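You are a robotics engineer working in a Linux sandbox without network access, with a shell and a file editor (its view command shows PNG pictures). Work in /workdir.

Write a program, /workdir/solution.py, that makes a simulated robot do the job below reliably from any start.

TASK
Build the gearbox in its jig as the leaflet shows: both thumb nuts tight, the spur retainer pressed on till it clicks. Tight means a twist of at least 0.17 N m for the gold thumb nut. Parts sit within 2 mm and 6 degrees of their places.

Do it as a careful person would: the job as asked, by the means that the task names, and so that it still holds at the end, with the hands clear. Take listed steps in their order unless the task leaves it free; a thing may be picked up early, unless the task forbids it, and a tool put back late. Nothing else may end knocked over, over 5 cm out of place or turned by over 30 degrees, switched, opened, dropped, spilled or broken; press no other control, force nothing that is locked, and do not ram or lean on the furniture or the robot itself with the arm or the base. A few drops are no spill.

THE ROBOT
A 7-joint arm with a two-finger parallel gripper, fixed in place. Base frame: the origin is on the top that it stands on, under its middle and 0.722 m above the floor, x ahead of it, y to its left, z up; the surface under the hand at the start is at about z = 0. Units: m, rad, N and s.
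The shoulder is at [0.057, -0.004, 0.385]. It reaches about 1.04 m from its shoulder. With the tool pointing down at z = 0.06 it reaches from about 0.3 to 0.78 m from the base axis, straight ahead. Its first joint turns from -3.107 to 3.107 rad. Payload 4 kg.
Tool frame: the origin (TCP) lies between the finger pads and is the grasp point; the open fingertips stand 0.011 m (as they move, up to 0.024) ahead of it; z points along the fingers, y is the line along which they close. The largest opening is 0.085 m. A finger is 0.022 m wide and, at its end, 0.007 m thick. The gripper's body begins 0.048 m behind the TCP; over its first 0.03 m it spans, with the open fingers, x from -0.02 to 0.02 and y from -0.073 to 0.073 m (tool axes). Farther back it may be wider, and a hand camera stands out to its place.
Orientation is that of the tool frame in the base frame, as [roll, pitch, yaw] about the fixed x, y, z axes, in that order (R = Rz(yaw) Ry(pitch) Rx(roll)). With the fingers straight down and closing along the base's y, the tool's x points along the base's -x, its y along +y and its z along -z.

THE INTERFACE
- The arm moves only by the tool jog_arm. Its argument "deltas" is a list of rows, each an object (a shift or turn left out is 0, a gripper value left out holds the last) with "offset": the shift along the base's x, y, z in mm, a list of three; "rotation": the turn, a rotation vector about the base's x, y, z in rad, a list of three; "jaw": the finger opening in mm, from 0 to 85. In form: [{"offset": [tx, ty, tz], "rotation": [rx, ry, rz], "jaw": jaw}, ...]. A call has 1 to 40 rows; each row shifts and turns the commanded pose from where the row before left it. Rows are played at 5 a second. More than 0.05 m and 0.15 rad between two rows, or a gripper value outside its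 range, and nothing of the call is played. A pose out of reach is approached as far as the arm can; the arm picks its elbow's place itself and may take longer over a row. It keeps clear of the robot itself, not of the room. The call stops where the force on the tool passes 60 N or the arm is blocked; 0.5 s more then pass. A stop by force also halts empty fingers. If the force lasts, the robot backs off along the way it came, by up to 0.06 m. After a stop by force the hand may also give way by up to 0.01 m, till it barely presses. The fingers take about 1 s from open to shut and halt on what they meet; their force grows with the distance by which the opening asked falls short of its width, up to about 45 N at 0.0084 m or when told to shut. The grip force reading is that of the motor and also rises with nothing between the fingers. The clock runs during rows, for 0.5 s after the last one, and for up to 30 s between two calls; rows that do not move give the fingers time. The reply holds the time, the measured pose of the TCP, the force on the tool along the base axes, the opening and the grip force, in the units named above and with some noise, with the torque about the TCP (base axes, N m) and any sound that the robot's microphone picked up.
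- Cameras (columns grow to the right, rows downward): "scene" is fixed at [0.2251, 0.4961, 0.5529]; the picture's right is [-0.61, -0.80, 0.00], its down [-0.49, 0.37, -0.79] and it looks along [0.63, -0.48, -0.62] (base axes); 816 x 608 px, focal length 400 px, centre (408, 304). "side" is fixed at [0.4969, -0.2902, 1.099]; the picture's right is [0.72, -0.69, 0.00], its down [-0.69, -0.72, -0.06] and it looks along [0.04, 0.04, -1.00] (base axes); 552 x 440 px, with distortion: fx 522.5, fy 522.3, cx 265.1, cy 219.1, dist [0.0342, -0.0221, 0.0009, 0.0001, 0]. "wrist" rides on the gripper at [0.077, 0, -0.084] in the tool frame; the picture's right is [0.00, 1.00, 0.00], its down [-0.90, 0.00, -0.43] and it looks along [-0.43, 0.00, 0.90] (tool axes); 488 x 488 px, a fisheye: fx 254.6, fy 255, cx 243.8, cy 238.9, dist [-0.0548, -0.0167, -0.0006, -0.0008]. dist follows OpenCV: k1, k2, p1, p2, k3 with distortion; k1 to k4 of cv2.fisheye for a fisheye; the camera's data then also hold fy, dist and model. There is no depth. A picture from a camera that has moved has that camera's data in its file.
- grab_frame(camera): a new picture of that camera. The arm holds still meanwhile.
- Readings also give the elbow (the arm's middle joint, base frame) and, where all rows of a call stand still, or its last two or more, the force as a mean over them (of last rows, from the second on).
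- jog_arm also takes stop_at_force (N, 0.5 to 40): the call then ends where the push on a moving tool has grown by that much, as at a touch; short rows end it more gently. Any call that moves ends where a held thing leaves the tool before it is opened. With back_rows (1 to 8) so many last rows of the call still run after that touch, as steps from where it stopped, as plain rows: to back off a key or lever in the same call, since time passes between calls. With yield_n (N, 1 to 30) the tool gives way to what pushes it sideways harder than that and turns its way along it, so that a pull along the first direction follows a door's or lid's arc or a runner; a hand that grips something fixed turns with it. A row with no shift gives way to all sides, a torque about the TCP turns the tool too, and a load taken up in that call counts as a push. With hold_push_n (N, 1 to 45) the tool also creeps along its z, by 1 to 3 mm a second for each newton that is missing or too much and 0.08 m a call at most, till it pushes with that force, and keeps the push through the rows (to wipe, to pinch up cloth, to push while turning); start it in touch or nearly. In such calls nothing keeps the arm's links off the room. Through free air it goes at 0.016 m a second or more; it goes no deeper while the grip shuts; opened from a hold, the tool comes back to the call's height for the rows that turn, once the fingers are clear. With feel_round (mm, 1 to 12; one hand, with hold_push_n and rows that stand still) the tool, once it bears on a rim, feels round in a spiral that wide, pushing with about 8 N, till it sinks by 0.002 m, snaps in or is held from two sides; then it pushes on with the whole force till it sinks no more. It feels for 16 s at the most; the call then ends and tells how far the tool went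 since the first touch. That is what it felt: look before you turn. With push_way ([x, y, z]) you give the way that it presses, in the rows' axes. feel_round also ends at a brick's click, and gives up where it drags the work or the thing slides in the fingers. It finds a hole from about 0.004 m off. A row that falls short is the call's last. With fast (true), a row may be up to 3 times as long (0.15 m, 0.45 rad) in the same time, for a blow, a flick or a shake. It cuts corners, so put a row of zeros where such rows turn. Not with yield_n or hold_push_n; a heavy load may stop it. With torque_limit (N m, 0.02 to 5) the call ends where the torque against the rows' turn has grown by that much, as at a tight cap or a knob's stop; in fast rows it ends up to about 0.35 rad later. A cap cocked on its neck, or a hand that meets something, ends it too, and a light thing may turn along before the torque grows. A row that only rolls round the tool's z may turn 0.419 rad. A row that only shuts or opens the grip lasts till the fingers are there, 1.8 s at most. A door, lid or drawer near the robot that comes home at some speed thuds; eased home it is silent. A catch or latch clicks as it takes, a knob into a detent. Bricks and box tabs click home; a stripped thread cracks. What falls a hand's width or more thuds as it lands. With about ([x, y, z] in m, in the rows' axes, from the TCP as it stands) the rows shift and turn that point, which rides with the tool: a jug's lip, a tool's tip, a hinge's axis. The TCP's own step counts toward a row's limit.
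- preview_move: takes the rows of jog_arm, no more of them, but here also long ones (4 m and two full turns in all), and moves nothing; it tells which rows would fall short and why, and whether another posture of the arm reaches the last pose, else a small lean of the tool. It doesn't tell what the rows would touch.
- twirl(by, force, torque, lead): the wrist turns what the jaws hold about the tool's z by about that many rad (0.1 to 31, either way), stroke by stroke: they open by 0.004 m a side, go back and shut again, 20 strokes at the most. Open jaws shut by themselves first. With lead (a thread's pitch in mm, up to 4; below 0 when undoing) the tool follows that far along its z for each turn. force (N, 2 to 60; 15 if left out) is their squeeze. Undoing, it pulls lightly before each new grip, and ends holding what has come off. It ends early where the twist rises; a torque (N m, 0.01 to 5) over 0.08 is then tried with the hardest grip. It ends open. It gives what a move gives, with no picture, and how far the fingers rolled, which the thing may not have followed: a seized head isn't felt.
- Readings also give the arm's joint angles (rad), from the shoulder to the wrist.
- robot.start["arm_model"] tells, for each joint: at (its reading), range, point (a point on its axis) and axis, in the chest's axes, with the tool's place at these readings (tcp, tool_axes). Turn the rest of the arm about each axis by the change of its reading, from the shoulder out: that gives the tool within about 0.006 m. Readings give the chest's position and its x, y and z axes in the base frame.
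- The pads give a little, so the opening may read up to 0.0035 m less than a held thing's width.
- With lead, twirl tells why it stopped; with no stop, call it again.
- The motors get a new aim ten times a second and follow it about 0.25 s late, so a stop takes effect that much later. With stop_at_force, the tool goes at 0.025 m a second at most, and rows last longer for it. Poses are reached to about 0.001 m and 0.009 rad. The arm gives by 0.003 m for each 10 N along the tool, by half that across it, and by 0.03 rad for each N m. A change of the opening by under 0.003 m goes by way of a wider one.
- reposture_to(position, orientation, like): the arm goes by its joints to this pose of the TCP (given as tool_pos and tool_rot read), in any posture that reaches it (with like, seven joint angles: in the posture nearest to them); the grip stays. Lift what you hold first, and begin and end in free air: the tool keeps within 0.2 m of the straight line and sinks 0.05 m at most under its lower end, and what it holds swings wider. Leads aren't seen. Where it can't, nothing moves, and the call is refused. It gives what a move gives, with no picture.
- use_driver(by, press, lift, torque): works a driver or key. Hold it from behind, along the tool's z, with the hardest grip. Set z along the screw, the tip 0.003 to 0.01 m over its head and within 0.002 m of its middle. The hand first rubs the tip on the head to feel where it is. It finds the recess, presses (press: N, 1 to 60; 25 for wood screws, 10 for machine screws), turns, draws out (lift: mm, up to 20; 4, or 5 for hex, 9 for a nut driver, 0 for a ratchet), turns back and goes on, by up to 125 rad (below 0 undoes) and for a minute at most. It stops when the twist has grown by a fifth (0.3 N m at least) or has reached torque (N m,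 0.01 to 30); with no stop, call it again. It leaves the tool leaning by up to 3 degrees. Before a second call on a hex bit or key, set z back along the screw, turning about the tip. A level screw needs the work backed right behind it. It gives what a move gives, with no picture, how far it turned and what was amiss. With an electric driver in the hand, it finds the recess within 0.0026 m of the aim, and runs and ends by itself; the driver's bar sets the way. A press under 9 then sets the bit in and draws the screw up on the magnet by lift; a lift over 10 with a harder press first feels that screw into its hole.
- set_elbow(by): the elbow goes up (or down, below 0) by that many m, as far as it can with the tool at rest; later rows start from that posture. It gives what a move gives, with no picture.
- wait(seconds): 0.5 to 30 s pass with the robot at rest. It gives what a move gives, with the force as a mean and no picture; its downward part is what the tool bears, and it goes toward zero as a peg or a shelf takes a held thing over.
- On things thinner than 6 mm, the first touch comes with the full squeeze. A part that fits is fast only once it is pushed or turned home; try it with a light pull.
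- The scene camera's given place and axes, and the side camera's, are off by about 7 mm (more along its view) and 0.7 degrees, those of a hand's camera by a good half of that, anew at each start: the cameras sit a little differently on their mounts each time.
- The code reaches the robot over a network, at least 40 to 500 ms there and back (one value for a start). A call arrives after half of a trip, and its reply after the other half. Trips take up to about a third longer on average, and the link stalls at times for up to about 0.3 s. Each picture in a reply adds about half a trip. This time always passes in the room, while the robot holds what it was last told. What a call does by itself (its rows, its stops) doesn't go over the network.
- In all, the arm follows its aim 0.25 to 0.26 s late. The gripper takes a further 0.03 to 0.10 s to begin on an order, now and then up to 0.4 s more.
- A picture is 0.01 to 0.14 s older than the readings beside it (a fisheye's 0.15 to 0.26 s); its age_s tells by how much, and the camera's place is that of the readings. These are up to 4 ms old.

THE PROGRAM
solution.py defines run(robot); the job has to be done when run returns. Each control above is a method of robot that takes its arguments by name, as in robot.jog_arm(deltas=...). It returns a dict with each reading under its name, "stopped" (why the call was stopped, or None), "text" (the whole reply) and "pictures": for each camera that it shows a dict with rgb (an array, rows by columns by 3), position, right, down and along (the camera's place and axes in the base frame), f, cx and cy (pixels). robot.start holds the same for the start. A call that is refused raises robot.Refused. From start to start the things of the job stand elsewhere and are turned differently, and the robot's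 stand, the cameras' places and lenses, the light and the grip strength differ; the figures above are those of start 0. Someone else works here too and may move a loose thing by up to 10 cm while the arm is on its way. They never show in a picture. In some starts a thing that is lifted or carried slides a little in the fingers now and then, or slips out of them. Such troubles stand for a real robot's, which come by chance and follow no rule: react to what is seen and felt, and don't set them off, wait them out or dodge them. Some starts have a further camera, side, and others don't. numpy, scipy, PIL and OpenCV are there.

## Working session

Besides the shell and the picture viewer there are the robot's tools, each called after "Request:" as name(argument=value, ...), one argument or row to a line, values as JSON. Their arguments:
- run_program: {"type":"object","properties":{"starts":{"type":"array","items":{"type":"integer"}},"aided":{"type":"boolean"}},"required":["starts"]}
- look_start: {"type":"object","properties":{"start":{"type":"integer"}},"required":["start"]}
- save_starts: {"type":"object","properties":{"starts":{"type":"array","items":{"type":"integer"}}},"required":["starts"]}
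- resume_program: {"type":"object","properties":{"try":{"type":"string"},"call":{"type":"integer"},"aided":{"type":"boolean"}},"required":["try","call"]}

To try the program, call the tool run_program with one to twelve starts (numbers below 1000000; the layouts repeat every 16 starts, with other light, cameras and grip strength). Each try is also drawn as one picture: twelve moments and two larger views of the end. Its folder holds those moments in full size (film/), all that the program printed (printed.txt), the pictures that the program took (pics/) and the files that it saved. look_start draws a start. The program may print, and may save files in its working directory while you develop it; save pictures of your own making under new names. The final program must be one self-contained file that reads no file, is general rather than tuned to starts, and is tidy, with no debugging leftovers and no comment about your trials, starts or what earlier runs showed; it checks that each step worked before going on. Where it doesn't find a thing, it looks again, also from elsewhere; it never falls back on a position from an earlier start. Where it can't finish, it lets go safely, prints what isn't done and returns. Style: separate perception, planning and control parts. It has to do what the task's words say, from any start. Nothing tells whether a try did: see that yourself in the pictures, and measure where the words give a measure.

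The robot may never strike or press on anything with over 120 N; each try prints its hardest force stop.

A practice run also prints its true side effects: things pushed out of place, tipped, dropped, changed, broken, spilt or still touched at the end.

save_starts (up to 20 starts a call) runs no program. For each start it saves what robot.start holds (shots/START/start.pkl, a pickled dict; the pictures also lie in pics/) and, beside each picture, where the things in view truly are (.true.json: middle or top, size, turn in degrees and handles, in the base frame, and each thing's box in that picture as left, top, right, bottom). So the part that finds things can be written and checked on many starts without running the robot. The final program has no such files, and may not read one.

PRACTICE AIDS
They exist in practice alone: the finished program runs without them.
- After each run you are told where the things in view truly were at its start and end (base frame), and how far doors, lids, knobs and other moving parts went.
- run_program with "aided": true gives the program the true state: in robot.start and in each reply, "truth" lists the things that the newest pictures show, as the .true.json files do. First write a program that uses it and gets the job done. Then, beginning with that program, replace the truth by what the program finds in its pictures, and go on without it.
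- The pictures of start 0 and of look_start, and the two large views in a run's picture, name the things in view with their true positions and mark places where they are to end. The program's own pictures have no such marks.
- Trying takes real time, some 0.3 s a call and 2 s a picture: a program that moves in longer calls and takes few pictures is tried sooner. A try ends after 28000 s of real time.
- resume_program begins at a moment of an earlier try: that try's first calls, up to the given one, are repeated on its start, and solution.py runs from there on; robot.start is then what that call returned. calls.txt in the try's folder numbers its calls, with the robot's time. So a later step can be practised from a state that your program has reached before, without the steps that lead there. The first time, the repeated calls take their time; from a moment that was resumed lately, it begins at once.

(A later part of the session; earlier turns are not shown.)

```bash
cd /workdir; cat src/a_head.py src/b_models.py src/c_camera.py
```

```text
"""Builds the leaflet's gearbox in its jig, guided by the hand camera and by touch.

Lengths are in millimetres, angles in radians and forces in newtons.
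The file runs from models over perception, planning and control to the job itself.
"""
import itertools
from contextlib import suppress
from dataclasses import dataclass, replace
from functools import cached_property, lru_cache

import cv2
import numpy as np
from scipy import ndimage
from scipy.optimize import least_squares
from scipy.spatial import ConvexHull, cKDTree
from scipy.spatial.transform import Rotation

# ======================================================================================
# Geometry
# ======================================================================================

X, Y, UP = np.eye(3)


def wrap(angle):
    return (angle + np.pi) % (2 * np.pi) - np.pi


def norm(v):
    return np.linalg.norm(v, axis=-1)


def unit(v):
    return v / (norm(v)[..., None] + 1e-12)


def rot(vector):
    return Rotation.from_rotvec(vector).as_matrix()


def rotvec(matrix):
    return Rotation.from_matrix(matrix).as_rotvec()


def bearing_of(v):
    return np.arctan2(v[1], v[0])


def spokes(count):
    """Evenly spread level unit vectors."""
    angle = np.arange(count) * 2 * np.pi / count
    return np.c_[np.cos(angle), np.sin(angle), np.zeros(count)]


class Pose:
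    """A rigid frame; `a @ b` chains frames and `a(points)` maps points out of it."""

    def __init__(self, p=(0, 0, 0), R=np.eye(3)):
        self.p, self.R = np.array(p, float), np.array(R, float)

    def __matmul__(self, other):
        return Pose(self(other.p), self.R @ other.R)

    def __call__(self, points):
        return np.asarray(points, float) @ self.R.T + self.p

    def local(self, points):
        return (np.asarray(points, float) - self.p) @ self.R

    def inverse(self):
        return Pose(-self.p @ self.R, self.R.T)

    def shifted(self, offset):
        return Pose(self.p + offset, self.R)

    def turned(self, vector, about):
        turn = rot(vector)
        return Pose(about + turn @ (self.p - about), turn @ self.R)

    def angle_to(self, other):
        return np.arccos(np.clip(((self.R * other.R).sum() - 1) / 2, -1, 1))

    def is_near(self, other, distance, angle):
        return norm(self.p - other.p) < distance and self.angle_to(other) < angle

    @property
    def yaw(self):
        return bearing_of(self.R[:, 0])

    @property
    def axis(self):
        return self.R[:, 2]

    @property
    def tilt(self):
        return np.arccos(np.clip(self.R[2, 2], -1, 1))


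def level_pose(x, y, z, yaw=0.0):
    return Pose((x, y, z), rot(yaw * UP))


def attitude(heading, lean=0.0):
    """Tool axes: camera side toward `heading`, fingers swung from the vertical toward it by `lean`."""
    return rot(heading * UP) @ np.diag([1.0, -1.0, -1.0]) @ rot(lean * Y)


def along_polygon(corners, spacing):
    """Evenly spaced points of a counter-clockwise polygon, and its outward normals there."""
    sides = np.roll(corners, -1, 0) - corners
    starts = np.r_[0, np.cumsum(norm(sides))]
    at = np.arange(spacing / 2, starts[-1], spacing)
    side = np.searchsorted(starts, at) - 1
    way = unit(sides)[side]
    return corners[side] + way * (at - starts[side])[:, None], np.c_[way[:, 1], -way[:, 0]]


def polygon_distance(points, corners):
    """Signed distance of points from a convex counter-clockwise polygon."""
    way = unit(np.roll(corners, -1, 0) - corners)
    outward = np.c_[way[:, 1], -way[:, 0]]
    return (points[..., :2] @ outward.T - (corners * outward).sum(1)).max(-1)


def rectangle(length, width):
    return np.array([[1, -1], [1, 1], [-1, 1], [-1, -1]]) * [length / 2, width / 2]


def at_height(points, z):
    return np.concatenate([points[..., :2], np.full(points.shape[:-1] + (1,), float(z))], -1)


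def joined(clouds):
    return np.concatenate([np.zeros((0, 3)), *clouds])


def distances(points, cloud):
    """From each point to the nearest one of a cloud."""
    return cKDTree(cloud).query(points)[0]


def prism_points(corners, low, high, spacing):
    """Points on the top and the sides of an upright prism."""
    grid = np.stack(np.meshgrid(*map(np.arange, corners.min(0), corners.max(0), (spacing, spacing))), -1)
    rim = np.r_[along_polygon(corners, spacing)[0], corners]
    return np.concatenate([at_height(grid[polygon_distance(grid, corners) < 0], high)]
                          + [at_height(rim, z) for z in np.arange(high, low, -spacing)])


def cylinder_points(radius, low, high, spacing):
    """Points all over an upright cylinder."""
    def ring(r, z):
        return spokes(int(2 * np.pi * r / spacing) + 3) * r + z * UP
    levels = np.linspace(low, high, int((high - low) / spacing) + 2)
    return np.concatenate([ring(radius, z) for z in levels]
                          + [ring(r, z) for r in np.arange(radius - spacing, 0, -spacing) for z in (low, high)])


# ======================================================================================
# Models: the kit and the robot
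# ======================================================================================

HALF_OUTLINE = np.array([[85.5, 1.9], [84.4, 5.2], [81.2, 7.9], [42.3, 28.0], [33.1, 29.5],
                         [-42.7, 17.0], [-78.1, 8.9], [-82.6, 7.2], [-85.4, 2.7]])
OUTLINE = np.r_[HALF_OUTLINE, HALF_OUTLINE[::-1] * [1, -1]]   # of case, cover and the line on the jig
JIG_PLATE, JIG_HEIGHT = rectangle(222, 94), 12.0
JIG_PINS = [(x, y * side, 0) for x, y in ((-91, 0), (-58, 17), (62, 24), (91, 0)) for side in (-1, 1)]
JIG_CLOUD = joined([prism_points(JIG_PLATE, -JIG_HEIGHT, 0, 4.5), *(cylinder_points(4, 0, 8, 4) + p for p in JIG_PINS)])
RACK_PLATE, RACK_HEIGHT, RACK_BOSSES = rectangle(175, 58), 5.0, (-55, 0, 55)
SHAFT_X, IDLER_X, DIFF_X, STUD_X = -34.0, -7.0, 33.0, 77.0     # stations along the case
CASE_TOP, BOSS_TOP, STUD_TOP, COVER_HEIGHT = 9.0, 17.0, 51.0, 27.0


@dataclass(frozen=True)
class Body:
    """An upright cylinder in a part's frame or, with no radius, the OUTLINE prism.

    `cue` tells how its inside differs from its outside in a picture: a colour ("-" before it where
    the colour is outside), "dark", "light" or just "edge". `rings` are (radius, cue) on its end faces.
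    """
    radius: float
    low: float
    high: float
    cue: str
    rings: tuple = ()
    x: float = 0.0
    teeth: float = 0.0          # how far they stand out of the radius
    hollow: bool = False
    weight: float = 1.0         # of its edges in a fit

    @cached_property
    def rim(self):
        """Points round the body at z = 0, and the outward normals there."""
        if not self.radius:
            return tuple(at_height(flat, 0) for flat in along_polygon(OUTLINE, 4.0))
        outward = spokes(int(max(16, 2.4 * self.radius)))
        return outward * self.radius + self.x * X, outward

    def hides(self, points, eye):
        """Which points lie behind the body, seen from `eye`."""
        rim, outward = self.rim
        normals = np.r_[outward[::2], [UP, -UP]]
        limits = np.r_[(rim * outward).sum(1)[::2] - 0.03 * self.radius, self.high, -self.low] - 0.2
        closing = (eye - points) @ normals.T + 1e-9
        crossing = (limits - points @ normals.T) / closing
        return np.where(closing < 0, crossing, 0).max(1) < np.where(closing > 0, crossing, 1).min(1)


@dataclass(frozen=True)
class Hold:
    """A place for the fingers: two upright lines on a part, `width` apart, from `low` to `high`."""
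    width: float
    low: float
    high: float
    tips: tuple                 # heights for the fingertips over the part's foot, the best first
    x: float = 0.0
    sides: int = 1              # from how many sides a part that isn't round can be taken here
    firm: float = 8.0           # the length of contact at which the part can't swing between the pads


@dataclass(frozen=True, eq=False)
class Kind:
    """A kind of part. Its frame has the origin under its middle and z up, as it is built in."""
    name: str
    colour: str
    bodies: tuple
    holds: tuple
    reversible: bool = False    # the same either way up
    rests: tuple = (np.pi / 2,)     # the tilts at which it can lie once it has fallen over

    @cached_property
    def height(self):
        return max(body.high for body in self.bodies)

    @cached_property
    def is_round(self):
        return all(body.radius for body in self.bodies)

    @cached_property
    def widest(self):
        return max(self.bodies, key=lambda body: body.radius or np.inf)

    @cached_property
    def radius(self):
        return self.widest.radius + self.widest.teeth or OUTLINE.max()

    @cached_property
    def middle(self):
        return (self.widest.low + self.widest.high) / 2 * UP

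    @cached_property
    def cloud(self):
        return np.concatenate([cylinder_points(b.radius + b.teeth, b.low, b.high, 3.5) + b.x * X if b.radius
                               else prism_points(OUTLINE, -0.1, b.high, 4.5) for b in self.bodies])


CASE = Kind("gearbox case", "", (
    Body(0, 0, CASE_TOP, "edge"),
    Body(14.1, CASE_TOP, 12.8, "light", ((11.6, "dark"),), SHAFT_X),
    Body(17.1, CASE_TOP, 12.8, "light", ((14.6, "dark"),), DIFF_X),
    Body(8, CASE_TOP, BOSS_TOP, "light", ((4.0, "dark"),), IDLER_X),
    *(Body(3, CASE_TOP, STUD_TOP, "edge", (), x) for x in (-STUD_X, STUD_X))),
    (Hold(16, CASE_TOP, BOSS_TOP, (10.2,), IDLER_X, 24), Hold(59, 0, CASE_TOP, (1.5,), 31, 2)))
COVER = Kind("gearbox cover", "blue", (
    Body(0, 0, COVER_HEIGHT, "blue"),
    Body(14.2, COVER_HEIGHT, 31, "edge", (), SHAFT_X, hollow=True),
    Body(17.2, COVER_HEIGHT, 31, "edge", (), DIFF_X, hollow=True),
    *(Body(radius, COVER_HEIGHT, COVER_HEIGHT, "dark", (), x)
      for x, radius in ((-STUD_X, 3), (SHAFT_X, 5.4), (DIFF_X, 7.3), (STUD_X, 3)))),
    (Hold(59, 0, COVER_HEIGHT, (2, 5, 10, 14), 31, 2, 25),))
BLUE_BEARING = Kind("large blue bearing", "cyan", (
    Body(14, 0, 8, "edge", ((11.8, "cyan"), (8.0, "-cyan"), (6.4, "dark"))),), (Hold(28, 0, 8, (3.6, 1.5)),), True)
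RED_BEARING = Kind("small red bearing", "red", (
    Body(11, 0, 8, "edge", ((9.1, "red"), (5.7, "-red"), (3.9, "dark"))),), (Hold(22, 0, 8, (3.6, 1.5)),), True)
PIN = Kind("idler pin", "", (Body(3.8, 0.6, 21.4, "edge"),), (Hold(8, 0, 22, (9.5, 14, 1.5)),), True)
IDLER = Kind("idler gear", "", (
    Body(15.6, 0, 12, "light", ((3.7, "dark"),), teeth=0.9),), (Hold(31, 0, 12, (2, 7)),), True)
DIFF = Kind("differential gear", "black", (
    Body(6, 0, 8, "edge"), Body(23.2, 8, 20, "edge", teeth=1.0), Body(23.2, 8, 20, "black", teeth=1.0, weight=0.3),
    Body(6, 20, 41.2, "edge"), Body(5.2, 42, 42, "edge", weight=4.0)),
    (Hold(12, 20, 42, (24,)), Hold(47, 8, 20, (6,))), rests=(2.23, 0.425))
SHAFT = Kind("top shaft", "black", (
    Body(4, 0, 8, "edge"), Body(10.6, 8, 20, "edge", teeth=0.8), Body(10.6, 8, 20, "black", teeth=0.8, weight=0.3),
    Body(3.9, 20, 61.6, "edge")),
    (Hold(8, 20, 62, (35, 24, 48)),), rests=(1.73,))
NUT = Kind("gold thumb nut", "gold", (
    Body(7.6, 0, 2.4, "gold", ((2.9, "dark"),)), Body(10.4, 2.4, 12, "gold", ((2.9, "dark"),), teeth=0.5)),
    (Hold(22, 2.4, 12, (3,)),), rests=(np.pi / 2, np.pi))
SLIPPER = Kind("slipper plate", "orange", (
    Body(18.7, 0, 8, "orange", ((3.7, "dark"),)),), (Hold(38, 0, 8, (1.5,)),), True)
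SPUR = Kind("yellow spur gear", "yellow", (
    Body(27, 0, 8, "yellow", ((3.7, "dark"),), teeth=0.9),), (Hold(53, 0, 8, (1.5,)),), True)
RETAINER = Kind("spur retainer", "purple", (
    Body(4, 0, 0, "dark"), Body(7.7, 0, 14, "purple", teeth=0.5)), (Hold(16.5, 0, 14, (3,)),), rests=(np.pi / 2, np.pi))


@dataclass(frozen=True, eq=False)
class Step:
    """A part's place: its station along the case and the height of its foot over the jig."""
    kind: Kind
    x: float
    z: float
    entry: float                # how far over its place it first meets other parts
    guided: float               # how far over its place it can be let go without falling off
    proud: float = 0.0          # how far over its place it rests until it is fastened


STEPS = (Step(CASE, 0, 0, 9, 5.5),
         Step(BLUE_BEARING, DIFF_X, 9, 4, 5.5), Step(RED_BEARING, SHAFT_X, 9, 4, 5.5),
         Step(PIN, IDLER_X, 9, 8, 5), Step(IDLER, IDLER_X, 17, 14, 10),
         Step(DIFF, DIFF_X, 9, 12, 5), Step(SHAFT, SHAFT_X, 9, 12, 5),
         Step(COVER, 0, 9, 62, 37),
         Step(NUT, STUD_X, 36, 15, 11, 6), Step(NUT, -STUD_X, 36, 15, 11, 6),
         Step(BLUE_BEARING, DIFF_X, 36, 15, 10), Step(RED_BEARING, SHAFT_X, 36, 35, 30),
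         Step(SLIPPER, SHAFT_X, 44, 27, 22), Step(SPUR, SHAFT_X, 52, 19, 14),
         Step(RETAINER, SHAFT_X, 60, 11, 8, 4))


@lru_cache
def assembly(count, station=None):
    """The gearbox after so many steps, or just the round parts on one of its stations, as one part."""
    steps = [step for step in STEPS[:count] if station is None or step.kind.is_round and step.x == station]
    return Kind("gearbox", "", tuple(replace(body, x=body.x + step.x, low=body.low + step.z, high=body.high + step.z)
                                     for step in steps for body in step.kind.bodies), ())


LEAFLET_WIDTH = 422.0
CEILING = 280.0                                                # nothing on the table stands taller
SHOULDER = np.array([60.0, 0.0, 385.0])
UPPER_ARM, FOREARM, HAND = 421.0, 314.5, 310.0
OPEN, PAD_HALF_WIDTH = 85.0, 11.0
NOMINAL_MOUNT = Pose((77, 0, -84), rot(-0.445 * Y) @ rot(np.pi / 2 * UP))
ROBOT_STAND = joined([prism_points(rectangle(220, 345) + [17, 45], 65, 102, 12), cylinder_points(108, 0, 65, 15),
                      cylinder_points(50, 100, 400, 15) + at_height(SHOULDER, 0),
                      cylinder_points(30, 100, 400, 15) + [-55, 170, 0]])
ROBOT_MARGIN = joined([cylinder_points(140, 200, 750, 30) + at_height(SHOULDER, 0),     # where the arm won't go
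                       cylinder_points(90, 100, 750, 30) + [-55, 170, 0]])


def tip_reach(opening):
    """How far the fingertips stand ahead of the TCP."""
    return np.interp(opening, [0, 10, 20, 30, 40, 50, 60, 70, 85],
                     [24.0, 24.4, 24.2, 23.5, 22.4, 20.8, 18.9, 16.2, 10.9])


def hand_boxes(opening, closing_to=None):
    """The hand as boxes (low corner, high corner) in the tool frame, from the fingertips back."""
    inner = opening if closing_to is None else closing_to
    gap, half, tip, heel = inner / 2, opening / 2, tip_reach(inner), -70 - 0.28 * opening
    links = zip(np.linspace(half + 31, min(61 + half / 4, 67), 4)[1:], np.linspace(tip - 53, heel + 5, 4))
    finger = np.array([[[-11, gap, tip - 9], [11, half + 7.5, tip]],
                       [[-11, gap, tip - 42], [11, half + 14, tip - 7]],
                       [[-19, gap, heel], [19, half + 31, tip - 41]],
                       *([[-14, gap, heel], [14, y, z]] for y, z in links)])
    body = [[[-20, -46, -100], [20, 46, -50]], [[-39, -39, -240], [39, 39, -95]],
            [[-57, -22, -132], [-35, 22, -81]], [[35, -17, -130], [108, 17, -78]],
            [[35, -47, -177], [82, 47, -133]], [[-55, -55, -360], [55, 55, -240]]]
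    return np.r_[np.stack([finger, np.sort(finger * [1, -1, 1], axis=1)], 1).reshape(-1, 2, 3), body]


HAND_CLEARANCES = np.r_[[1.5] * 12, [6.0] * 6]                  # for each of these boxes


# ======================================================================================
# Perception: pictures and the camera's calibration
# ======================================================================================

# For each colour: its hue and the spread of it in degrees, and the least saturation that counts.
HUES = {"red": (4, 20, 0.08), "orange": (27.5, 12, 0.15), "gold": (43, 18, 0.15), "yellow": (54, 12, 0.17),
        "cyan": (193, 22, 0.08), "blue": (218, 18, 0.2), "purple": (272, 32, 0.1)}


def sample(image, pixels):
    """Bilinear look-up at pixel positions of any shape; zero outside the picture."""
    flat = pixels.reshape(-1, 2).astype(np.float32)
    grid = np.r_[flat, np.zeros((-len(flat) % 1024 or 1024, 2), np.float32)].reshape(-1, 1024, 2)
    values = cv2.remap(image, grid, None, cv2.INTER_LINEAR).reshape((-1,) + image.shape[2:])
    return values[:len(flat)].reshape(pixels.shape[:-1] + image.shape[2:])


def blur(image, sigma):
    return cv2.GaussianBlur(image, (0, 0), sigma)


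def ramp(value, zero, one):
    return np.clip((value - zero) / (one - zero), 0, 1)


def likeness(image, colour):
    """How much each pixel of a white-balanced picture has a colour, from 0 to 1."""
    hue, saturation, value = cv2.split(cv2.cvtColor(image, cv2.COLOR_RGB2HSV))
    saturation = saturation * value / (value + 0.08)
    if colour == "black":
        return ramp(value, 0.62, 0.25) * ramp(saturation, 0.45, 0.25)
    middle, spread, least = HUES[colour]
    return ramp(abs((hue - middle + 180) % 360 - 180), spread, spread / 2) * ramp(saturation, least, least + 0.45)


class Camera:
    """The hand's fisheye camera and its place on the tool."""

    def __init__(self, picture):
        self.focal = np.array([picture["f"], picture["fy"]])
        self.centre = np.array([picture["cx"], picture["cy"]])
        self.poly = np.r_[np.asarray(picture["dist"])[::-1], 1.0]
        self.mount = NOMINAL_MOUNT
        rows, columns = picture["rgb"].shape[:2]
        self.pixel_rays = self.rays(np.stack(np.meshgrid(np.arange(columns), np.arange(rows)), -1))
        self.masks = {}

    def remount(self, mount):
        self.mount, self.masks = mount, {}

    def project(self, points):
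        off_axis = np.hypot(points[..., 0], points[..., 1]) + 1e-9
        angle = np.minimum(np.arctan2(off_axis, points[..., 2]), 1.45)
        scale = angle * np.polyval(self.poly, angle * angle) / off_axis
        return self.centre + self.focal * points[..., :2] * scale[..., None]

    def rays(self, pixels):
        flat = (pixels - self.centre) / self.focal
        angle = bent = norm(flat) + 1e-9
        for _ in range(8):
            angle = np.minimum(bent / np.polyval(self.poly, angle * angle), 1.5)
        return np.concatenate([flat * (np.sin(angle) / bent)[..., None], np.cos(angle)[..., None]], -1)

    def behind_hand(self, points, opening, margin=0.0):
        """Which points (tool frame) the fingers or the palm hide."""
        eye = self.mount.p
        step = 1 / (points - eye + 1e-9)
        hidden = np.zeros(points.shape[:-1], bool)
        for low, high in hand_boxes(opening)[:-4]:
            a, b = (low - margin - eye) * step, (high + margin - eye) * step
            enter, leave = np.minimum(a, b).max(-1), np.maximum(a, b).min(-1)
            hidden |= (enter < leave) & (enter < 1) & (leave > 0)
        return hidden

    def clear_pixels(self, opening):
        """1 where a picture shows the room, 0 on the hand and outside the lens."""
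        key = round(opening)
        if key not in self.masks:
            hand = self.behind_hand(self.mount(self.pixel_rays * 1000), opening, 2.0)
            self.masks[key] = ((self.pixel_rays[..., 2] > np.cos(1.08)) & ~hand).astype(np.float32)
        return self.masks[key]


class View:
    """One picture with the tool pose at which it was taken."""

    def __init__(self, camera, rgb, tool, opening):
        self.camera, self.rgb, self.tool, self.opening = camera, rgb, tool, opening

    @property
    def pose(self):
        return self.tool @ self.camera.mount

    @property
    def clear(self):
        return self.camera.clear_pixels(self.opening)

    @cached_property
    def shade(self):
        """Logarithm of the brightness."""
        return np.log(self.rgb.mean(2, dtype=np.float32) + 20)

    @property
    def balanced(self):
        """The picture scaled so that the table is a neutral 1."""
        pixels = self.rgb[::4, ::4][self.clear[::4, ::4] > 0]
        light = pixels[(pixels.min(1) >= np.median(pixels.min(1)))]
        unclipped = light[light.max(1) < 250]
        return self.rgb / np.median(unclipped if len(unclipped) > 100 else light, 0).astype(np.float32)

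    @lru_cache(maxsize=16)
    def layer(self, colour):
        """The picture's likeness to a colour or, given none, its brightness without soft shadows."""
        if colour:
            return blur(likeness(self.balanced, colour), 0.6)
        return 1.6 * (blur(self.shade, 0.6) - 0.85 * blur(self.shade, 2.5))

    def project(self, points):
        return self.camera.project(self.pose.local(points))

    def sees(self, points):
        return sample(self.clear, self.project(points)) > 0.99

    def on_level(self, pixels, z):
        """Where the rays of these pixels meet the level z."""
        pose = self.pose
        rays = self.camera.rays(pixels) @ pose.R.T
        return pose.p + rays * ((z - pose.p[2]) / np.minimum(rays[..., 2], -1e-3))[..., None]


class Chart:
    """A square grid of cells over the table."""

    def __init__(self, centre, half, cell):
        self.cell = cell
        ticks = np.arange(-half, half + cell / 2, cell)
        self.xy = np.stack(np.meshgrid(ticks, ticks), -1) + centre[:2]

    def pixels(self, view, z):
        return view.project(at_height(self.xy, z))

    def slopes(self, view, z):
        """The view's edges on the level z, as vectors toward the light side with lengths up to 1."""
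        pixels = self.pixels(view, z)
        shade = blur(sample(blur(view.shade, 0.7), pixels), 0.8)
        slope = np.stack(np.gradient(shade)[::-1], -1)
        clear = cv2.erode(sample(view.clear, pixels), np.ones((5, 5))) > 0.99
        return slope / (norm(slope)[..., None] + 0.04) * clear[..., None]

    def marks(self, points):
        """1 on the cells that the points fall into."""
        edges = [np.r_[ticks, ticks[-1] + self.cell] - self.cell / 2 for ticks in (self.xy[:, 0, 1], self.xy[0, :, 0])]
        return np.float32(np.histogram2d(points[:, 1], points[:, 0], edges)[0] > 0)

    def match(self, field, corners, yaws):
        """For each cell, the best score and yaw of a polygon: along marks, or darker than the table on slopes."""
        points, normals = along_polygon(corners, self.cell)
        half = int(norm(points).max() / self.cell) + 2
        layers = cv2.split(blur(np.float32(field), 1.0))
        best, best_yaw = np.full(field.shape[:2], -np.inf), np.zeros(field.shape[:2])
        for yaw in yaws:
            turn = rot(yaw * UP)[:2, :2]
            column, row = (np.round(points @ turn.T / self.cell).astype(int) + half).T
            kernel = np.zeros((2 * half + 1, 2 * half + 1, len(layers)), np.float32)
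            np.add.at(kernel, (row, column), (normals @ turn.T if len(layers) > 1 else 1) / len(points))
            score = sum(cv2.filter2D(layer, -1, kernel[..., index], borderType=cv2.BORDER_CONSTANT)
                        for index, layer in enumerate(layers))
            best_yaw[score > best], best = yaw, np.maximum(best, score)
        return best, best_yaw

    def peaks(self, score, yaws=None, z=0.0, count=1, apart=20.0):
        """Level poses at the highest peaks of a score."""
        row, column = np.nonzero((score == ndimage.maximum_filter(score, int(2 * apart / self.cell))) & (score > 0))
        order = np.argsort(-score[row, column])[:count]
        return [level_pose(*self.xy[cell], z, 0.0 if yaws is None else yaws[cell])
                for cell in zip(row[order], column[order])]


def thin_light_lines(view):
    """Sub-pixel points on the middles of thin light lines."""
    gx, gy, xx, xy, yy = (ndimage.gaussian_filter(view.shade, 1.0, order=order, truncate=6)
                          for order in ((0, 1), (1, 0), (0, 2), (1, 1), (2, 0)))
    bend = (xx + yy) / 2 - np.hypot((xx - yy) / 2, xy)
    angle = 0.5 * np.arctan2(2 * xy, xx - yy) + np.pi / 2
    across = np.stack([np.cos(angle), np.sin(angle)], -1)
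    step = -across * ((gx * across[..., 0] + gy * across[..., 1]) / np.minimum(bend, -1e-9))[..., None]
    row, column = np.nonzero((bend < -0.02) & (abs(step).max(-1) <= 0.55) & (view.clear > 0))
    return np.c_[column, row] + step[row, column]


def trace_outline(view, pixels, jig):
    """Follows the white outline near a guess of the jig: the share of it seen, its pixels, a better guess."""
    points = jig.local(view.on_level(pixels, JIG_HEIGHT))
    near = abs(polygon_distance(points, OUTLINE)) < 14
    pixels, points = pixels[near], points[near]

    def moved(x, chosen):
        return level_pose(x[0], x[1], 0, x[2] / 80).local(chosen) * (1 + x[3] / 80)

    x = np.zeros(4)
    for gate in (9.0, 5.0, 2.5, 1.2):
        close = abs(polygon_distance(moved(x, points), OUTLINE)) < gate
        if close.sum() < 40:
            return 0.0, pixels[:0], jig
        x = least_squares(lambda x: polygon_distance(moved(x, points[close]), OUTLINE), x,
                          loss="cauchy", f_scale=gate / 3).x
    close = abs(polygon_distance(moved(x, points), OUTLINE)) < 0.7
    gaps = cKDTree(moved(x, points[close])[:, :2]).query(along_polygon(OUTLINE, 3.0)[0])[0]
    return np.mean(gaps < 2.0), pixels[close], jig @ level_pose(x[0], x[1], 0, x[2] / 80)


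def spot_jig(view, guess=None):
    """Looks for the jig's plate and then for the outline on it; gives what trace_outline gives."""
    guesses, turns = [guess], np.radians([-3, 0, 3])
    if guess is None:
        chart = Chart(view.pose.p, 560, 3.0)
        plates = chart.match(chart.slopes(view, JIG_HEIGHT), JIG_PLATE, np.radians(np.arange(0, 180, 4)))
        guesses, turns = chart.peaks(*plates, count=3, apart=60), np.radians(np.r_[-12:13:3, 168:193:3])
    pixels = thin_light_lines(view)
    traces = [(0.0, pixels[:0], guess)]
    for rough in guesses:
        chart = Chart(rough.p, 150, 2.0)
        lines = chart.match(chart.marks(view.on_level(pixels, JIG_HEIGHT)), OUTLINE, rough.yaw + turns)
        traces += [trace_outline(view, pixels, pose) for pose in chart.peaks(*lines, JIG_HEIGHT, 2, 8)]
    return max(traces, key=lambda trace: trace[0])


def calibrate(camera, traces, jig):
    """Fits the camera's mount and the jig's pose to outlines (view, pixels); also gives the misfit."""
    rays = [(view.tool, camera.rays(pixels[::2])) for view, pixels in traces]

    def unpack(x):
        return NOMINAL_MOUNT @ Pose(x[:3], rot(x[3:6] / 500)), jig @ level_pose(x[6], x[7], 0, x[8] / 100)

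    def misfits(x):
        mount, plate = unpack(x)
        errors = []
        for tool, ray in rays:
            eye = plate.inverse() @ tool @ mount
            way = ray @ eye.R.T
            errors.append(polygon_distance(eye.p - way * (eye.p[2] / way[:, 2:]), OUTLINE) * 150 / eye.p[2])
        return np.concatenate(errors + [0.15 * x[:6]])

    fit = least_squares(misfits, least_squares(misfits, np.zeros(9)).x, loss="soft_l1", f_scale=0.3, max_nfev=20)
    return (*unpack(fit.x), np.median(abs(fit.fun)))
```

```bash
cd /workdir; cat src/e_fit.py src/g_survey.py
```

```text
# ======================================================================================
# Perception: fitting a part's model to pictures
# ======================================================================================

SHADES = ("edge", "dark", "light")      # the cues that go by brightness


@dataclass(eq=False)
class Part:
    kind: Kind
    pose: Pose = None
    score: float = 0.0          # how well the pictures bore this pose out, up to about 1
    disturbed: bool = False     # it fell or was knocked, so it may lie anyhow and on anything
    setbacks: int = 0

    @property
    def middle(self):
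        return self.pose(self.kind.middle)

    @property
    def cloud(self):
        return self.pose(self.kind.cloud)

    def hides(self, points, eye):
        points, eye = self.pose.local(points), self.pose.local(eye)
        return np.any([body.hides(points, eye) for body in self.kind.bodies if not body.hollow], 0)

    def edges(self, eye):
        """Cues, points, tangents, outward normals, weights and teeth along the edges that show from `eye`."""
        kind, eye = self.kind, self.pose.local(eye)
        edges = [([cue] * len(points), points, along, outward, [body.weight] * len(points),
                  [body.teeth * (cue == body.cue)] * len(points))
                 for body in kind.bodies for cue, points, along, outward in contours(body, eye) if len(points)]
        cues, points, along, outward, weight, teeth = map(np.concatenate, zip(*edges))
        cues[(cues == kind.widest.cue) & (cues == kind.colour)
             & kind.widest.hides(points + outward + 50 * unit(points - eye), eye)] = "edge"
        return cues, self.pose(points), along @ self.pose.R.T, outward @ self.pose.R.T, weight, teeth


def contours(body, eye):
    """The edges of a body as seen from `eye` in its frame: (cue, points, tangents, outward normals)."""
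    rim, outward = body.rim
    along, facing = np.cross(UP, outward), ((eye - rim) * outward).sum(1) > 0
    for z, face_shows in ((body.high, eye[2] > body.high), (body.low, eye[2] < body.low)):
        if not face_shows and body.low < body.high:
            yield body.cue.replace("light", "edge"), rim[facing] + z * UP, along[facing], outward[facing]
        elif face_shows:
            shown = ~facing | (body.cue in SHADES)
            yield body.cue, rim[shown] + z * UP, along[shown], outward[shown]
            for radius, cue in body.rings:
                ways = spokes(int(max(16, 2.4 * radius)))
                yield cue, ways * radius + [body.x, 0, z], np.cross(UP, ways), ways
    if body.radius:
        toward = at_height(eye - body.x * X, 0)
        heights = np.arange(body.low + 1, body.high, 2.5)[:, None]
        for side in (-1, 1):
            way = rot(side * np.arccos(min(body.radius / (norm(toward) + 1e-9), 1)) * UP) @ unit(toward)
            yield (body.cue.replace("light", "edge"), way * body.radius + body.x * X + heights * UP,
                   0 * heights + UP, 0 * heights + way)


def agreement(cue, step):
    """How well the step from outside to inside an edge bears out its cue."""
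    if cue in SHADES:
        contrast = step / (abs(step) + 0.15)
        return {"edge": abs(contrast), "dark": -contrast, "light": contrast}[cue]
    return -step if cue[0] == "-" else step


class Probes:
    """Pairs of pixels across a part's edges, which rate many small moves of the part at once.

    A move is a weighted sum of `freedoms`: rows of a shift and a turn about the part's middle.
    """

    def __init__(self, part, views, freedoms, slack=0.0, blockers=()):
        self.groups, expected = [], 0.0
        for view in views:
            eye = view.pose.p
            cues, points, along, outward, weight, teeth = part.edges(eye)
            across = np.cross(along, unit(points - eye))
            weight *= norm(across) * np.where(cues == "edge", 0.5, 1.0)
            for other in (part, *blockers):
                weight[other.hides(points, eye)] = 0
            span = np.maximum(1.1 * norm(points - eye) / view.camera.focal[0], teeth) + slack
            across = unit(across) * (np.sign((across * outward).sum(1)) * span)[:, None]
            shifts = freedoms[:, None, :3] + np.cross(freedoms[:, None, 3:], points - part.middle)
            flow = (view.project(points + 0.01 * shifts) - view.project(points)) * 100
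            pairs = view.project(np.stack([points - across, points + across]))
            expected += weight.sum()
            weight *= view.sees(points)
            for cue in sorted(set(cues[weight > 0])):
                used = (cues == cue) & (weight > 0)
                layer = view.layer("" if cue in SHADES else cue.lstrip("-"))
                self.groups.append((cue, layer, np.float32(pairs[:, used]), np.float32(flow[:, used]), weight[used]))
        self.total = max(sum(group[-1].sum() for group in self.groups), 0.4 * expected, 1.0)

    def rate(self, moves):
        scores = np.zeros(len(moves))
        for cue, layer, pairs, flow, weight in self.groups:
            inside, outside = sample(layer, pairs[:, None] + np.tensordot(np.float32(moves), flow, 1))
            scores += agreement(cue, inside - outside) @ weight
        return scores / self.total


def freedoms_of(shifts=(), turns=()):
    return np.array([np.r_[shift, 0, 0, 0] for shift in shifts] + [np.r_[0, 0, 0, turn] for turn in turns])


def moved(part, move, score):
    return Part(part.kind, part.pose.turned(move[3:], part.middle).shifted(move[:3]), score)


def scan(part, views, reach, step, blockers=(), ways=(X, Y)):
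    """The best pose on a grid of shifts."""
    ticks = np.arange(-round(reach / step), round(reach / step) + 1) * step
    moves, freedoms = np.stack(np.meshgrid(ticks, ticks), -1).reshape(-1, 2), freedoms_of(ways)
    scores = Probes(part, views, freedoms, 0.3 * step, blockers).rate(moves)
    return moved(part, moves[scores.argmax()] @ freedoms, scores.max())


def refine(part, views, freedoms, blockers=()):
    """The best pose within a few lengths of each freedom, by drawing ever closer round the best moves."""
    random = np.random.default_rng(0)
    probes = Probes(part, views, freedoms, 0.0, blockers)
    mean, spread = np.zeros(len(freedoms)), np.eye(len(freedoms))
    for _ in range(5 + len(freedoms)):
        draws = random.multivariate_normal(0 * mean, spread, 25 * len(freedoms))
        moves = mean + np.r_[draws, -draws]
        best = moves[np.argsort(0.002 * norm(moves) ** 2 - probes.rate(moves))[:len(moves) // 7]]
        mean, spread = best.mean(0), 0.15 * spread + (best - mean).T @ (best - mean) / len(best)
    return moved(part, mean @ freedoms, probes.rate(mean[None])[0])


def level_freedoms(kind):
    return freedoms_of([X, Y], [] if kind.is_round else [0.02 * UP])


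def best_of(fits):
    return max(fits, key=lambda fit: fit.score)


def prominence(part, views):
    """How much better the model fits in its place than beside it."""
    beside = spokes(12)[:, :2] * min(part.kind.radius + 10, 25)
    return part.score - max(Probes(part, views, freedoms_of([X, Y])).rate(beside).mean(), 0)


def nearest_views(views, point, count):
    return sorted((view for view in views if view.sees(point)), key=lambda view: norm(view.pose.p - point))[:count]


def fit_level(part, views, reach, blockers=()):
    """The part's best place within `reach`, at its present height and tilt."""
    step = max(min(norm(view.pose.p - part.middle) for view in views) / 170, reach / 14)
    turns = [0.0] if part.kind.is_round else np.linspace(-1, 1, 5) * reach / 150
    rough = best_of(scan(Part(part.kind, part.pose.turned(turn * UP, part.middle)), views, reach, step, blockers)
                    for turn in turns)
    return refine(rough, views, level_freedoms(part.kind), blockers)


def fit_anew(part, views, reach, blockers=()):
    """Like fit_level, but leaves a known place only for one that fits clearly better."""
    near = refine(part, views, 0.7 * level_freedoms(part.kind), blockers)
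    far = fit_level(part, views, reach, blockers)
    return far if far.score > near.score + 0.08 or far.pose.is_near(near.pose, 1, 0.02) else near


def resting(kind, place, bearing, tilt):
    """The part with its middle over a place, tipped toward a bearing and touching the level of that place."""
    axes = rot(bearing * UP) @ rot(tilt * Y)
    return Part(kind, Pose(at_height(place - axes @ kind.middle, place[2] - (kind.cloud @ axes[2]).min()), axes))


def fit_tipped(kind, place, views, reach, blockers=()):
    """The best pose of a round part that has fallen over or leans on something."""
    def rough(*tilts):
        guesses = [resting(kind, place, bearing_of(way), tilt) for tilt in tilts
                   for way in spokes(1 if tilt == np.pi else int(6 + kind.height * np.sin(tilt) / 2.5))]
        return sorted((scan(guess, views, reach, reach / 8, blockers) for guess in guesses),
                      key=lambda fit: -fit.score)[:3]

    swivel = freedoms_of([X, Y], [3 / max(kind.radius, kind.height) * UP])
    lying = [refine(refine(fit, views, 1.5 * swivel, blockers), views, swivel, blockers)
             for tilt in kind.rests for fit in rough(tilt)]
    leaning = [fit_freely(fit, views, blockers) for fit in rough(0.4, 0.8)]
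    return best_of(Part(kind, fit.pose, fit.score - handicap)     # with more freedom, chance fits better
                   for fits, handicap in ((lying, 0.02), (leaning, 0.06)) for fit in fits if fit.pose.tilt > 0.2)


def fit_freely(part, views, blockers=()):
    """Refines a pose in place, height and tilt, which takes views from more than one side."""
    turns = part.pose.R.T[:2 if part.kind.is_round else 3] * 2 / max(part.kind.radius, 0.6 * part.kind.height)
    for scale in (1.5, 0.7):
        part = refine(part, views, scale * freedoms_of(np.eye(3), turns), blockers)
    return part


def fit_held(part, view, pinch):
    """The pose of a long part between the fingers, where it may have swung about the point `pinch`."""
    def swung(angle):
        guess = Part(part.kind, part.pose.turned(angle * view.tool.R[:, 1], pinch))
        return replace(guess, score=refine(guess, [view], freedoms_of([UP])).score - 0.06 * (angle != 0))

    return best_of(map(swung, np.radians(np.arange(-32, 33, 2))))


# ======================================================================================
# Perception: finding things on the table
# ======================================================================================

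FAINT, LIKELY, CERTAIN = 0.18, 0.27, 0.4     # scores of a fit


def stereo_points(first, second):
    """Points of the room that can be matched between two pictures a small sideways step apart."""
    strength = abs(np.gradient(blur(first.shade, 1.0), axis=1)) * cv2.erode(first.clear, np.ones((15, 15)))
    row, column = np.nonzero((strength == ndimage.maximum_filter(strength, 5)) & (strength > 0.025))
    pixels = np.c_[column, row][::len(row) // 1500 + 1]
    rays, nearness = first.camera.rays(pixels) @ first.pose.R.T, np.linspace(1 / 3000, 1 / 90, 140)
    window = np.stack(np.meshgrid(np.arange(-6, 7, 1.5), np.arange(-4, 5, 2)), -1).reshape(-1, 2)
    shades = {view: blur(view.shade, 0.6) for view in (first, second)}

    def patches(view, centres):
        values = sample(shades[view], centres[:, None] + window)
        return unit(values - values.mean(1, keepdims=True))

    wanted = patches(first, pixels)
    likes = np.stack([(wanted * patches(second, second.project(first.pose.p + rays / near))).sum(1)
                      for near in nearness], 1)
    best = np.clip(likes.argmax(1), 1, len(nearness) - 2)
    before, peak, after = (likes[np.arange(len(best)), best + step] for step in (-1, 0, 1))
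    rival = np.where(abs(np.arange(len(nearness)) - best[:, None]) > 4, likes, -1).max(1)
    exact = best + 0.5 * (after - before) / (2 * peak - before - after + 1e-9)
    points = first.pose.p + rays / np.interp(exact, np.arange(len(nearness)), nearness)[:, None]
    return points[(peak > 0.88) & (1 - rival > 2.5 * (1 - peak) + 0.02) & second.sees(points)]


def find_sheet(points):
    """The largest steep flat sheet among points, as a cloud from the table up, or None."""
    if len(points) < 30:
        return None
    a, b, c = points[np.random.default_rng(0).integers(len(points), size=(3, 1500))]
    normals = unit(np.cross(b - a, c - a))
    votes = (abs(points @ normals.T - (a * normals).sum(1)) < 6) & (abs(abs(normals[:, 2]) - 0.45) < 0.3)
    best = votes.sum(0).argmax()
    members, across = points[votes[:, best]], unit(np.cross(UP, normals[best]))
    members = members[np.argsort(members @ across)]
    members = max(np.split(members, np.flatnonzero(np.diff(members @ across) > 70) + 1), key=len)
    if len(members) < 30 or np.ptp(members[:, 2]) < 70:
        return None
    normal = np.linalg.svd(members - members.mean(0), full_matrices=False)[2][-1]
    across = unit(np.cross(UP, normal))
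    sheet = Pose(members.mean(0) + 5 * UP, np.c_[across, np.cross(normal, across), normal])
    ends = np.sort(sheet.local(members)[:, 0])[[1, -2]]
    ends += np.clip(LEAFLET_WIDTH - np.ptp(ends), 3, 30) * np.array([-1, 1])
    slope = (np.array([0, CEILING]) - sheet.p[2]) / sheet.R[2, 1]
    grid = np.stack(np.meshgrid(np.linspace(*ends, 40), np.linspace(*slope, 36)), -1).reshape(-1, 2)
    return sheet(at_height(grid, 0))


def find_obstacles(pairs):
    """A cloud on the leaflets and on whatever else stands taller than the parts."""
    def tall(points):
        return points[(points[:, 2] > 72) & (points[:, 2] < CEILING) & (norm(points - SHOULDER) < 1250)
                      & (distances(points, ROBOT_STAND) > 50)]

    groups, clouds = [tall(stereo_points(*pair)) for pair in pairs], []
    while (sheet := find_sheet(joined(groups))) is not None:
        clouds.append(sheet)
        groups = [points[distances(points, sheet) > 50] for points in groups]
    seen_twice = joined(a[distances(a, b) < 20] for a, b in itertools.permutations(groups, 2))
    for top in np.unique(np.round(seen_twice / 12) * 12, axis=0):
        clouds.append(cylinder_points(12, 0, top[2] + 18, 12) + at_height(top, 0))
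    return joined(clouds)


def table_pixels(view, obstacles):
    """1 where a view shows neither the hand nor an obstacle, fading toward them."""
    mask = np.uint8(np.pad(view.clear[1:-1, 1:-1], 1))
    for pixel, distance in zip(view.project(obstacles).astype(int).tolist(), norm(obstacles - view.pose.p)):
        cv2.circle(mask, pixel, int(8 * view.camera.focal[0] / distance) + 1, 0, -1)
    return ramp(cv2.distanceTransform(mask, cv2.DIST_L2, 3), 1, 25)


class Mosaic(Chart):
    """The table from above, blended from several views."""

    LEVEL = 10.0

    def __init__(self, views, obstacles, centre, half):
        super().__init__(centre, half, 2.0)
        total, weights = 0.0, 1e-9
        for view in views:
            pixels = self.pixels(view, self.LEVEL)
            weight = sample(table_pixels(view, joined([obstacles, ROBOT_STAND])), pixels)
            weight *= (300 / norm(at_height(self.xy, 0) - view.pose.p)) ** 3
            shade = sample(view.shade, pixels)
            layers = np.dstack([sample(view.balanced, pixels) - 1, self.slopes(view, self.LEVEL),
                                shade - blur(shade, 12 / self.cell)])
            total, weights = total + np.float32(layers * weight[..., None]), weights + np.float32(weight)
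        tint, self.edges, self.detail = np.split(total / weights[..., None], [3, 5], -1)
        self.image, self.seen = tint + 1, weights > 0.02

    def blobs(self, colour, radius):
        """For each cell, how much it is the middle of a patch of that colour and size."""
        layer = likeness(self.image, colour)
        return blur(layer, 0.7 * radius / self.cell) - blur(layer, 1.6 * radius / self.cell) - 0.01

    @cached_property
    def specks(self):
        """For each cell, how much it is the middle of a small dark spot."""
        (yy, xy), (_, xx) = map(np.gradient, np.gradient(blur(self.detail, 3.5 / self.cell)))
        return ((xx + yy) / 2 - 0.7 * np.hypot((xx - yy) / 2, xy)) / self.cell ** 2 - 0.0004

    def candidates(self, kind, vacant, count):
        """Rough poses where a part of this kind might be, the likeliest first."""
        if kind.is_round:
            score = self.blobs(kind.colour, kind.radius) if kind.colour else self.specks
            return self.peaks(score * vacant, count=count, apart=max(kind.radius, 10))
        edges = self.edges
        if kind.colour:
            edges = -np.stack(np.gradient(blur(likeness(self.image, kind.colour), 3 / self.cell))[::-1], -1)
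        score, yaws = self.match(edges * ndimage.minimum_filter(vacant, 5)[..., None], OUTLINE,
                                 np.radians(np.arange(0, 360, 5)))
        return self.peaks(score * vacant, yaws, count=min(count, 4), apart=40)


def find_rack(mosaic, jig):
    """A cloud for the low plate with three bosses that stands near the jig, if there is one."""
    score, yaws = mosaic.match(mosaic.edges, RACK_PLATE, np.radians(np.arange(0, 180, 3)))
    score *= polygon_distance(jig.local(at_height(mosaic.xy, 0)), JIG_PLATE) > 20
    bosses = [cylinder_points(13, 0, 16, 4) + x * X for x in RACK_BOSSES]
    return joined(rack(joined([prism_points(RACK_PLATE, 0, RACK_HEIGHT, 4.5), *bosses]))
                  for rack in mosaic.peaks(score - 0.25, yaws))


def find_bare_table(mosaic, things):
    """Points of plain table within the ring of the things that stand on it."""
    plain = mosaic.seen & (abs(mosaic.image - 1) < 0.35).all(-1) & (abs(mosaic.detail[..., 0]) < 0.15)
    points = mosaic.xy[::6, ::6][ndimage.minimum_filter(plain, 25)[::6, ::6]]
    return at_height(points[polygon_distance(points, things[ConvexHull(things[:, :2]).vertices, :2]) < -25], 0)


class Bench:
    """All that is known about the table."""

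    def __init__(self, kinds):
        self.jig = self.gearbox = None
        self.fixtures = self.obstacles = self.bare_table = joined([])
        self.parts = [Part(kind) for kind in kinds]
        self.built = []

    def others(self, part=None):
        return [other for other in self.parts if other is not part and other.pose is not None]

    def neighbours(self, part, place):
        return [other for other in self.others(part) if norm(other.middle - place) < other.kind.radius + 70]

    def cloud(self, without=None):
        return joined([self.fixtures, self.obstacles, *(other.cloud for other in self.others(without))])

    def place_of(self, step):
        return self.gearbox @ level_pose(step.x, 0, step.z)

    def fit_gearbox(self, count, views):
        """Measures the gearbox, with so many parts in it, within its play in the jig; False if it isn't there."""
        fit = fit_level(Part(assembly(count), self.jig), views, 3)
        if fit.score > LIKELY:
            self.gearbox = fit.pose
            for part, step in zip(self.built, STEPS):
                part.pose = self.place_of(step)
        return fit.score > LIKELY

    def fit_place(self, step, views):
        """A step's place, centred on the parts that are already on its station."""
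        whole, stack = (Part(assembly(len(self.built), station), self.gearbox) for station in (None, step.x))
        if stack.kind.bodies:
            stack = refine(stack, views, 0.5 * freedoms_of([X, Y]), [whole])
        return self.place_of(step).shifted(stack.pose.p - whole.pose.p)

    def levels_under(self, part, place):
        """Heights at which the part may have come to rest near a place."""
        cloud = self.cloud(part)
        gaps = norm((cloud - place)[:, :2])
        tops = [cloud[gaps < reach, 2].max(initial=0) for reach in (4, part.kind.radius)]
        return sorted({0, *np.round(tops), *[JIG_HEIGHT] * bool(max(tops) > JIG_HEIGHT)})

    def has_room_for(self, fit, part):
        """Whether a fit of the part keeps out of the other things and isn't merely their shadow."""
        core = fit.cloud + 0.25 * (fit.middle - fit.cloud)
        covers = [] if part.kind.colour in HUES else self.others(part)
        return (np.mean(distances(core, self.cloud(part)) < 3.5) < 0.3
                and all(np.mean(other.hides(core, fit.middle + 1000 * UP)) < 0.5 for other in covers))

    def best_fit(self, part, guess, views, reach):
        """The part's best pose near a guess, standing or not; a score of 0 where there is no room for it."""
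        kind, place = part.kind, guess.middle
        blockers = self.neighbours(part, place)
        levels = self.levels_under(part, place) if part.disturbed else [0]
        fits = [fit_level(Part(kind, level_pose(*place[:2], z, guess.pose.yaw)), views, reach, blockers)
                for z in levels]
        if guess.pose.tilt > 0.05:
            unchanged = fit_level(guess, views, reach, blockers)
            fits.append(Part(kind, unchanged.pose, unchanged.score * (1.12 if guess.pose.tilt > 1 else 0.96)))
        if not kind.is_round:
            free = fit_freely(fit_freely(best_of(fits), views, blockers), views, blockers)
            fits.append(Part(kind, free.pose, free.score - 0.06))
        elif len(fits) > 1 or part.disturbed or len(kind.rests) > 1 or prominence(fits[0], views) < CERTAIN:
            fits += [fit_tipped(kind, at_height(place, z), views, reach + 4, blockers) for z in levels[:3]]
        fits = [Part(kind, fit.pose, fit.score * self.has_room_for(fit, part)) for fit in fits]
        return best_of(fits + self.fits_in_place(part, place, views))

    def fits_in_place(self, part, near, views):
        """Fits of the part on the station that is next to be filled, if that is near."""
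        step = STEPS[len(self.built)]
        place = self.place_of(step)
        if part.kind is not step.kind or not part.disturbed or norm((place.p - near)[:2]) > 25:
            return []
        blockers = self.neighbours(part, place.p)
        return [refine(Part(part.kind, place.shifted(rise * UP)), views, 0.5 * level_freedoms(part.kind), blockers)
                for rise in np.arange(0, step.entry + 1, 3)]

    def sightings(self, part, mosaic, views):
        """Fits of the part at the places of a mosaic that suggest it, the most convincing first."""
        kind = part.kind
        taken = joined([self.obstacles, *(other.cloud for other in self.others(part)
                                          if other not in self.built or not part.disturbed)])
        if not kind.colour and not part.disturbed:
            taken = joined([taken, self.fixtures])
        vacant = cv2.morphologyEx(mosaic.marks(taken), cv2.MORPH_CLOSE, np.ones((5, 5))) == 0
        company, found = joined([self.fixtures, *(other.cloud for other in self.others(part))])[::20], []
        for pose in mosaic.candidates(kind, vacant, 8 if kind.colour else 40):
            witnesses = nearest_views(views, pose.p, 3)
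            if not witnesses:
                continue
            levels = self.levels_under(part, pose.p) if part.disturbed else [0]
            fit = best_of(fit_level(Part(kind, pose.shifted(z * UP)), witnesses, 8 + kind.radius / 8) for z in levels)
            if kind.is_round and 0.15 < fit.score < 0.35 and (kind.colour or part.disturbed):
                fit = best_of([fit, fit_tipped(kind, pose.p, witnesses, 10)])
            if self.has_room_for(fit, part):
                remoteness = ramp(distances(fit.middle, company), 90, 250) * (kind.colour not in HUES)
                found.append(Part(kind, fit.pose, prominence(fit, witnesses) * (1 - 0.5 * remoteness)))
        return sorted((fit for fit in found if fit.score > 0.12), key=lambda fit: -fit.score)
```

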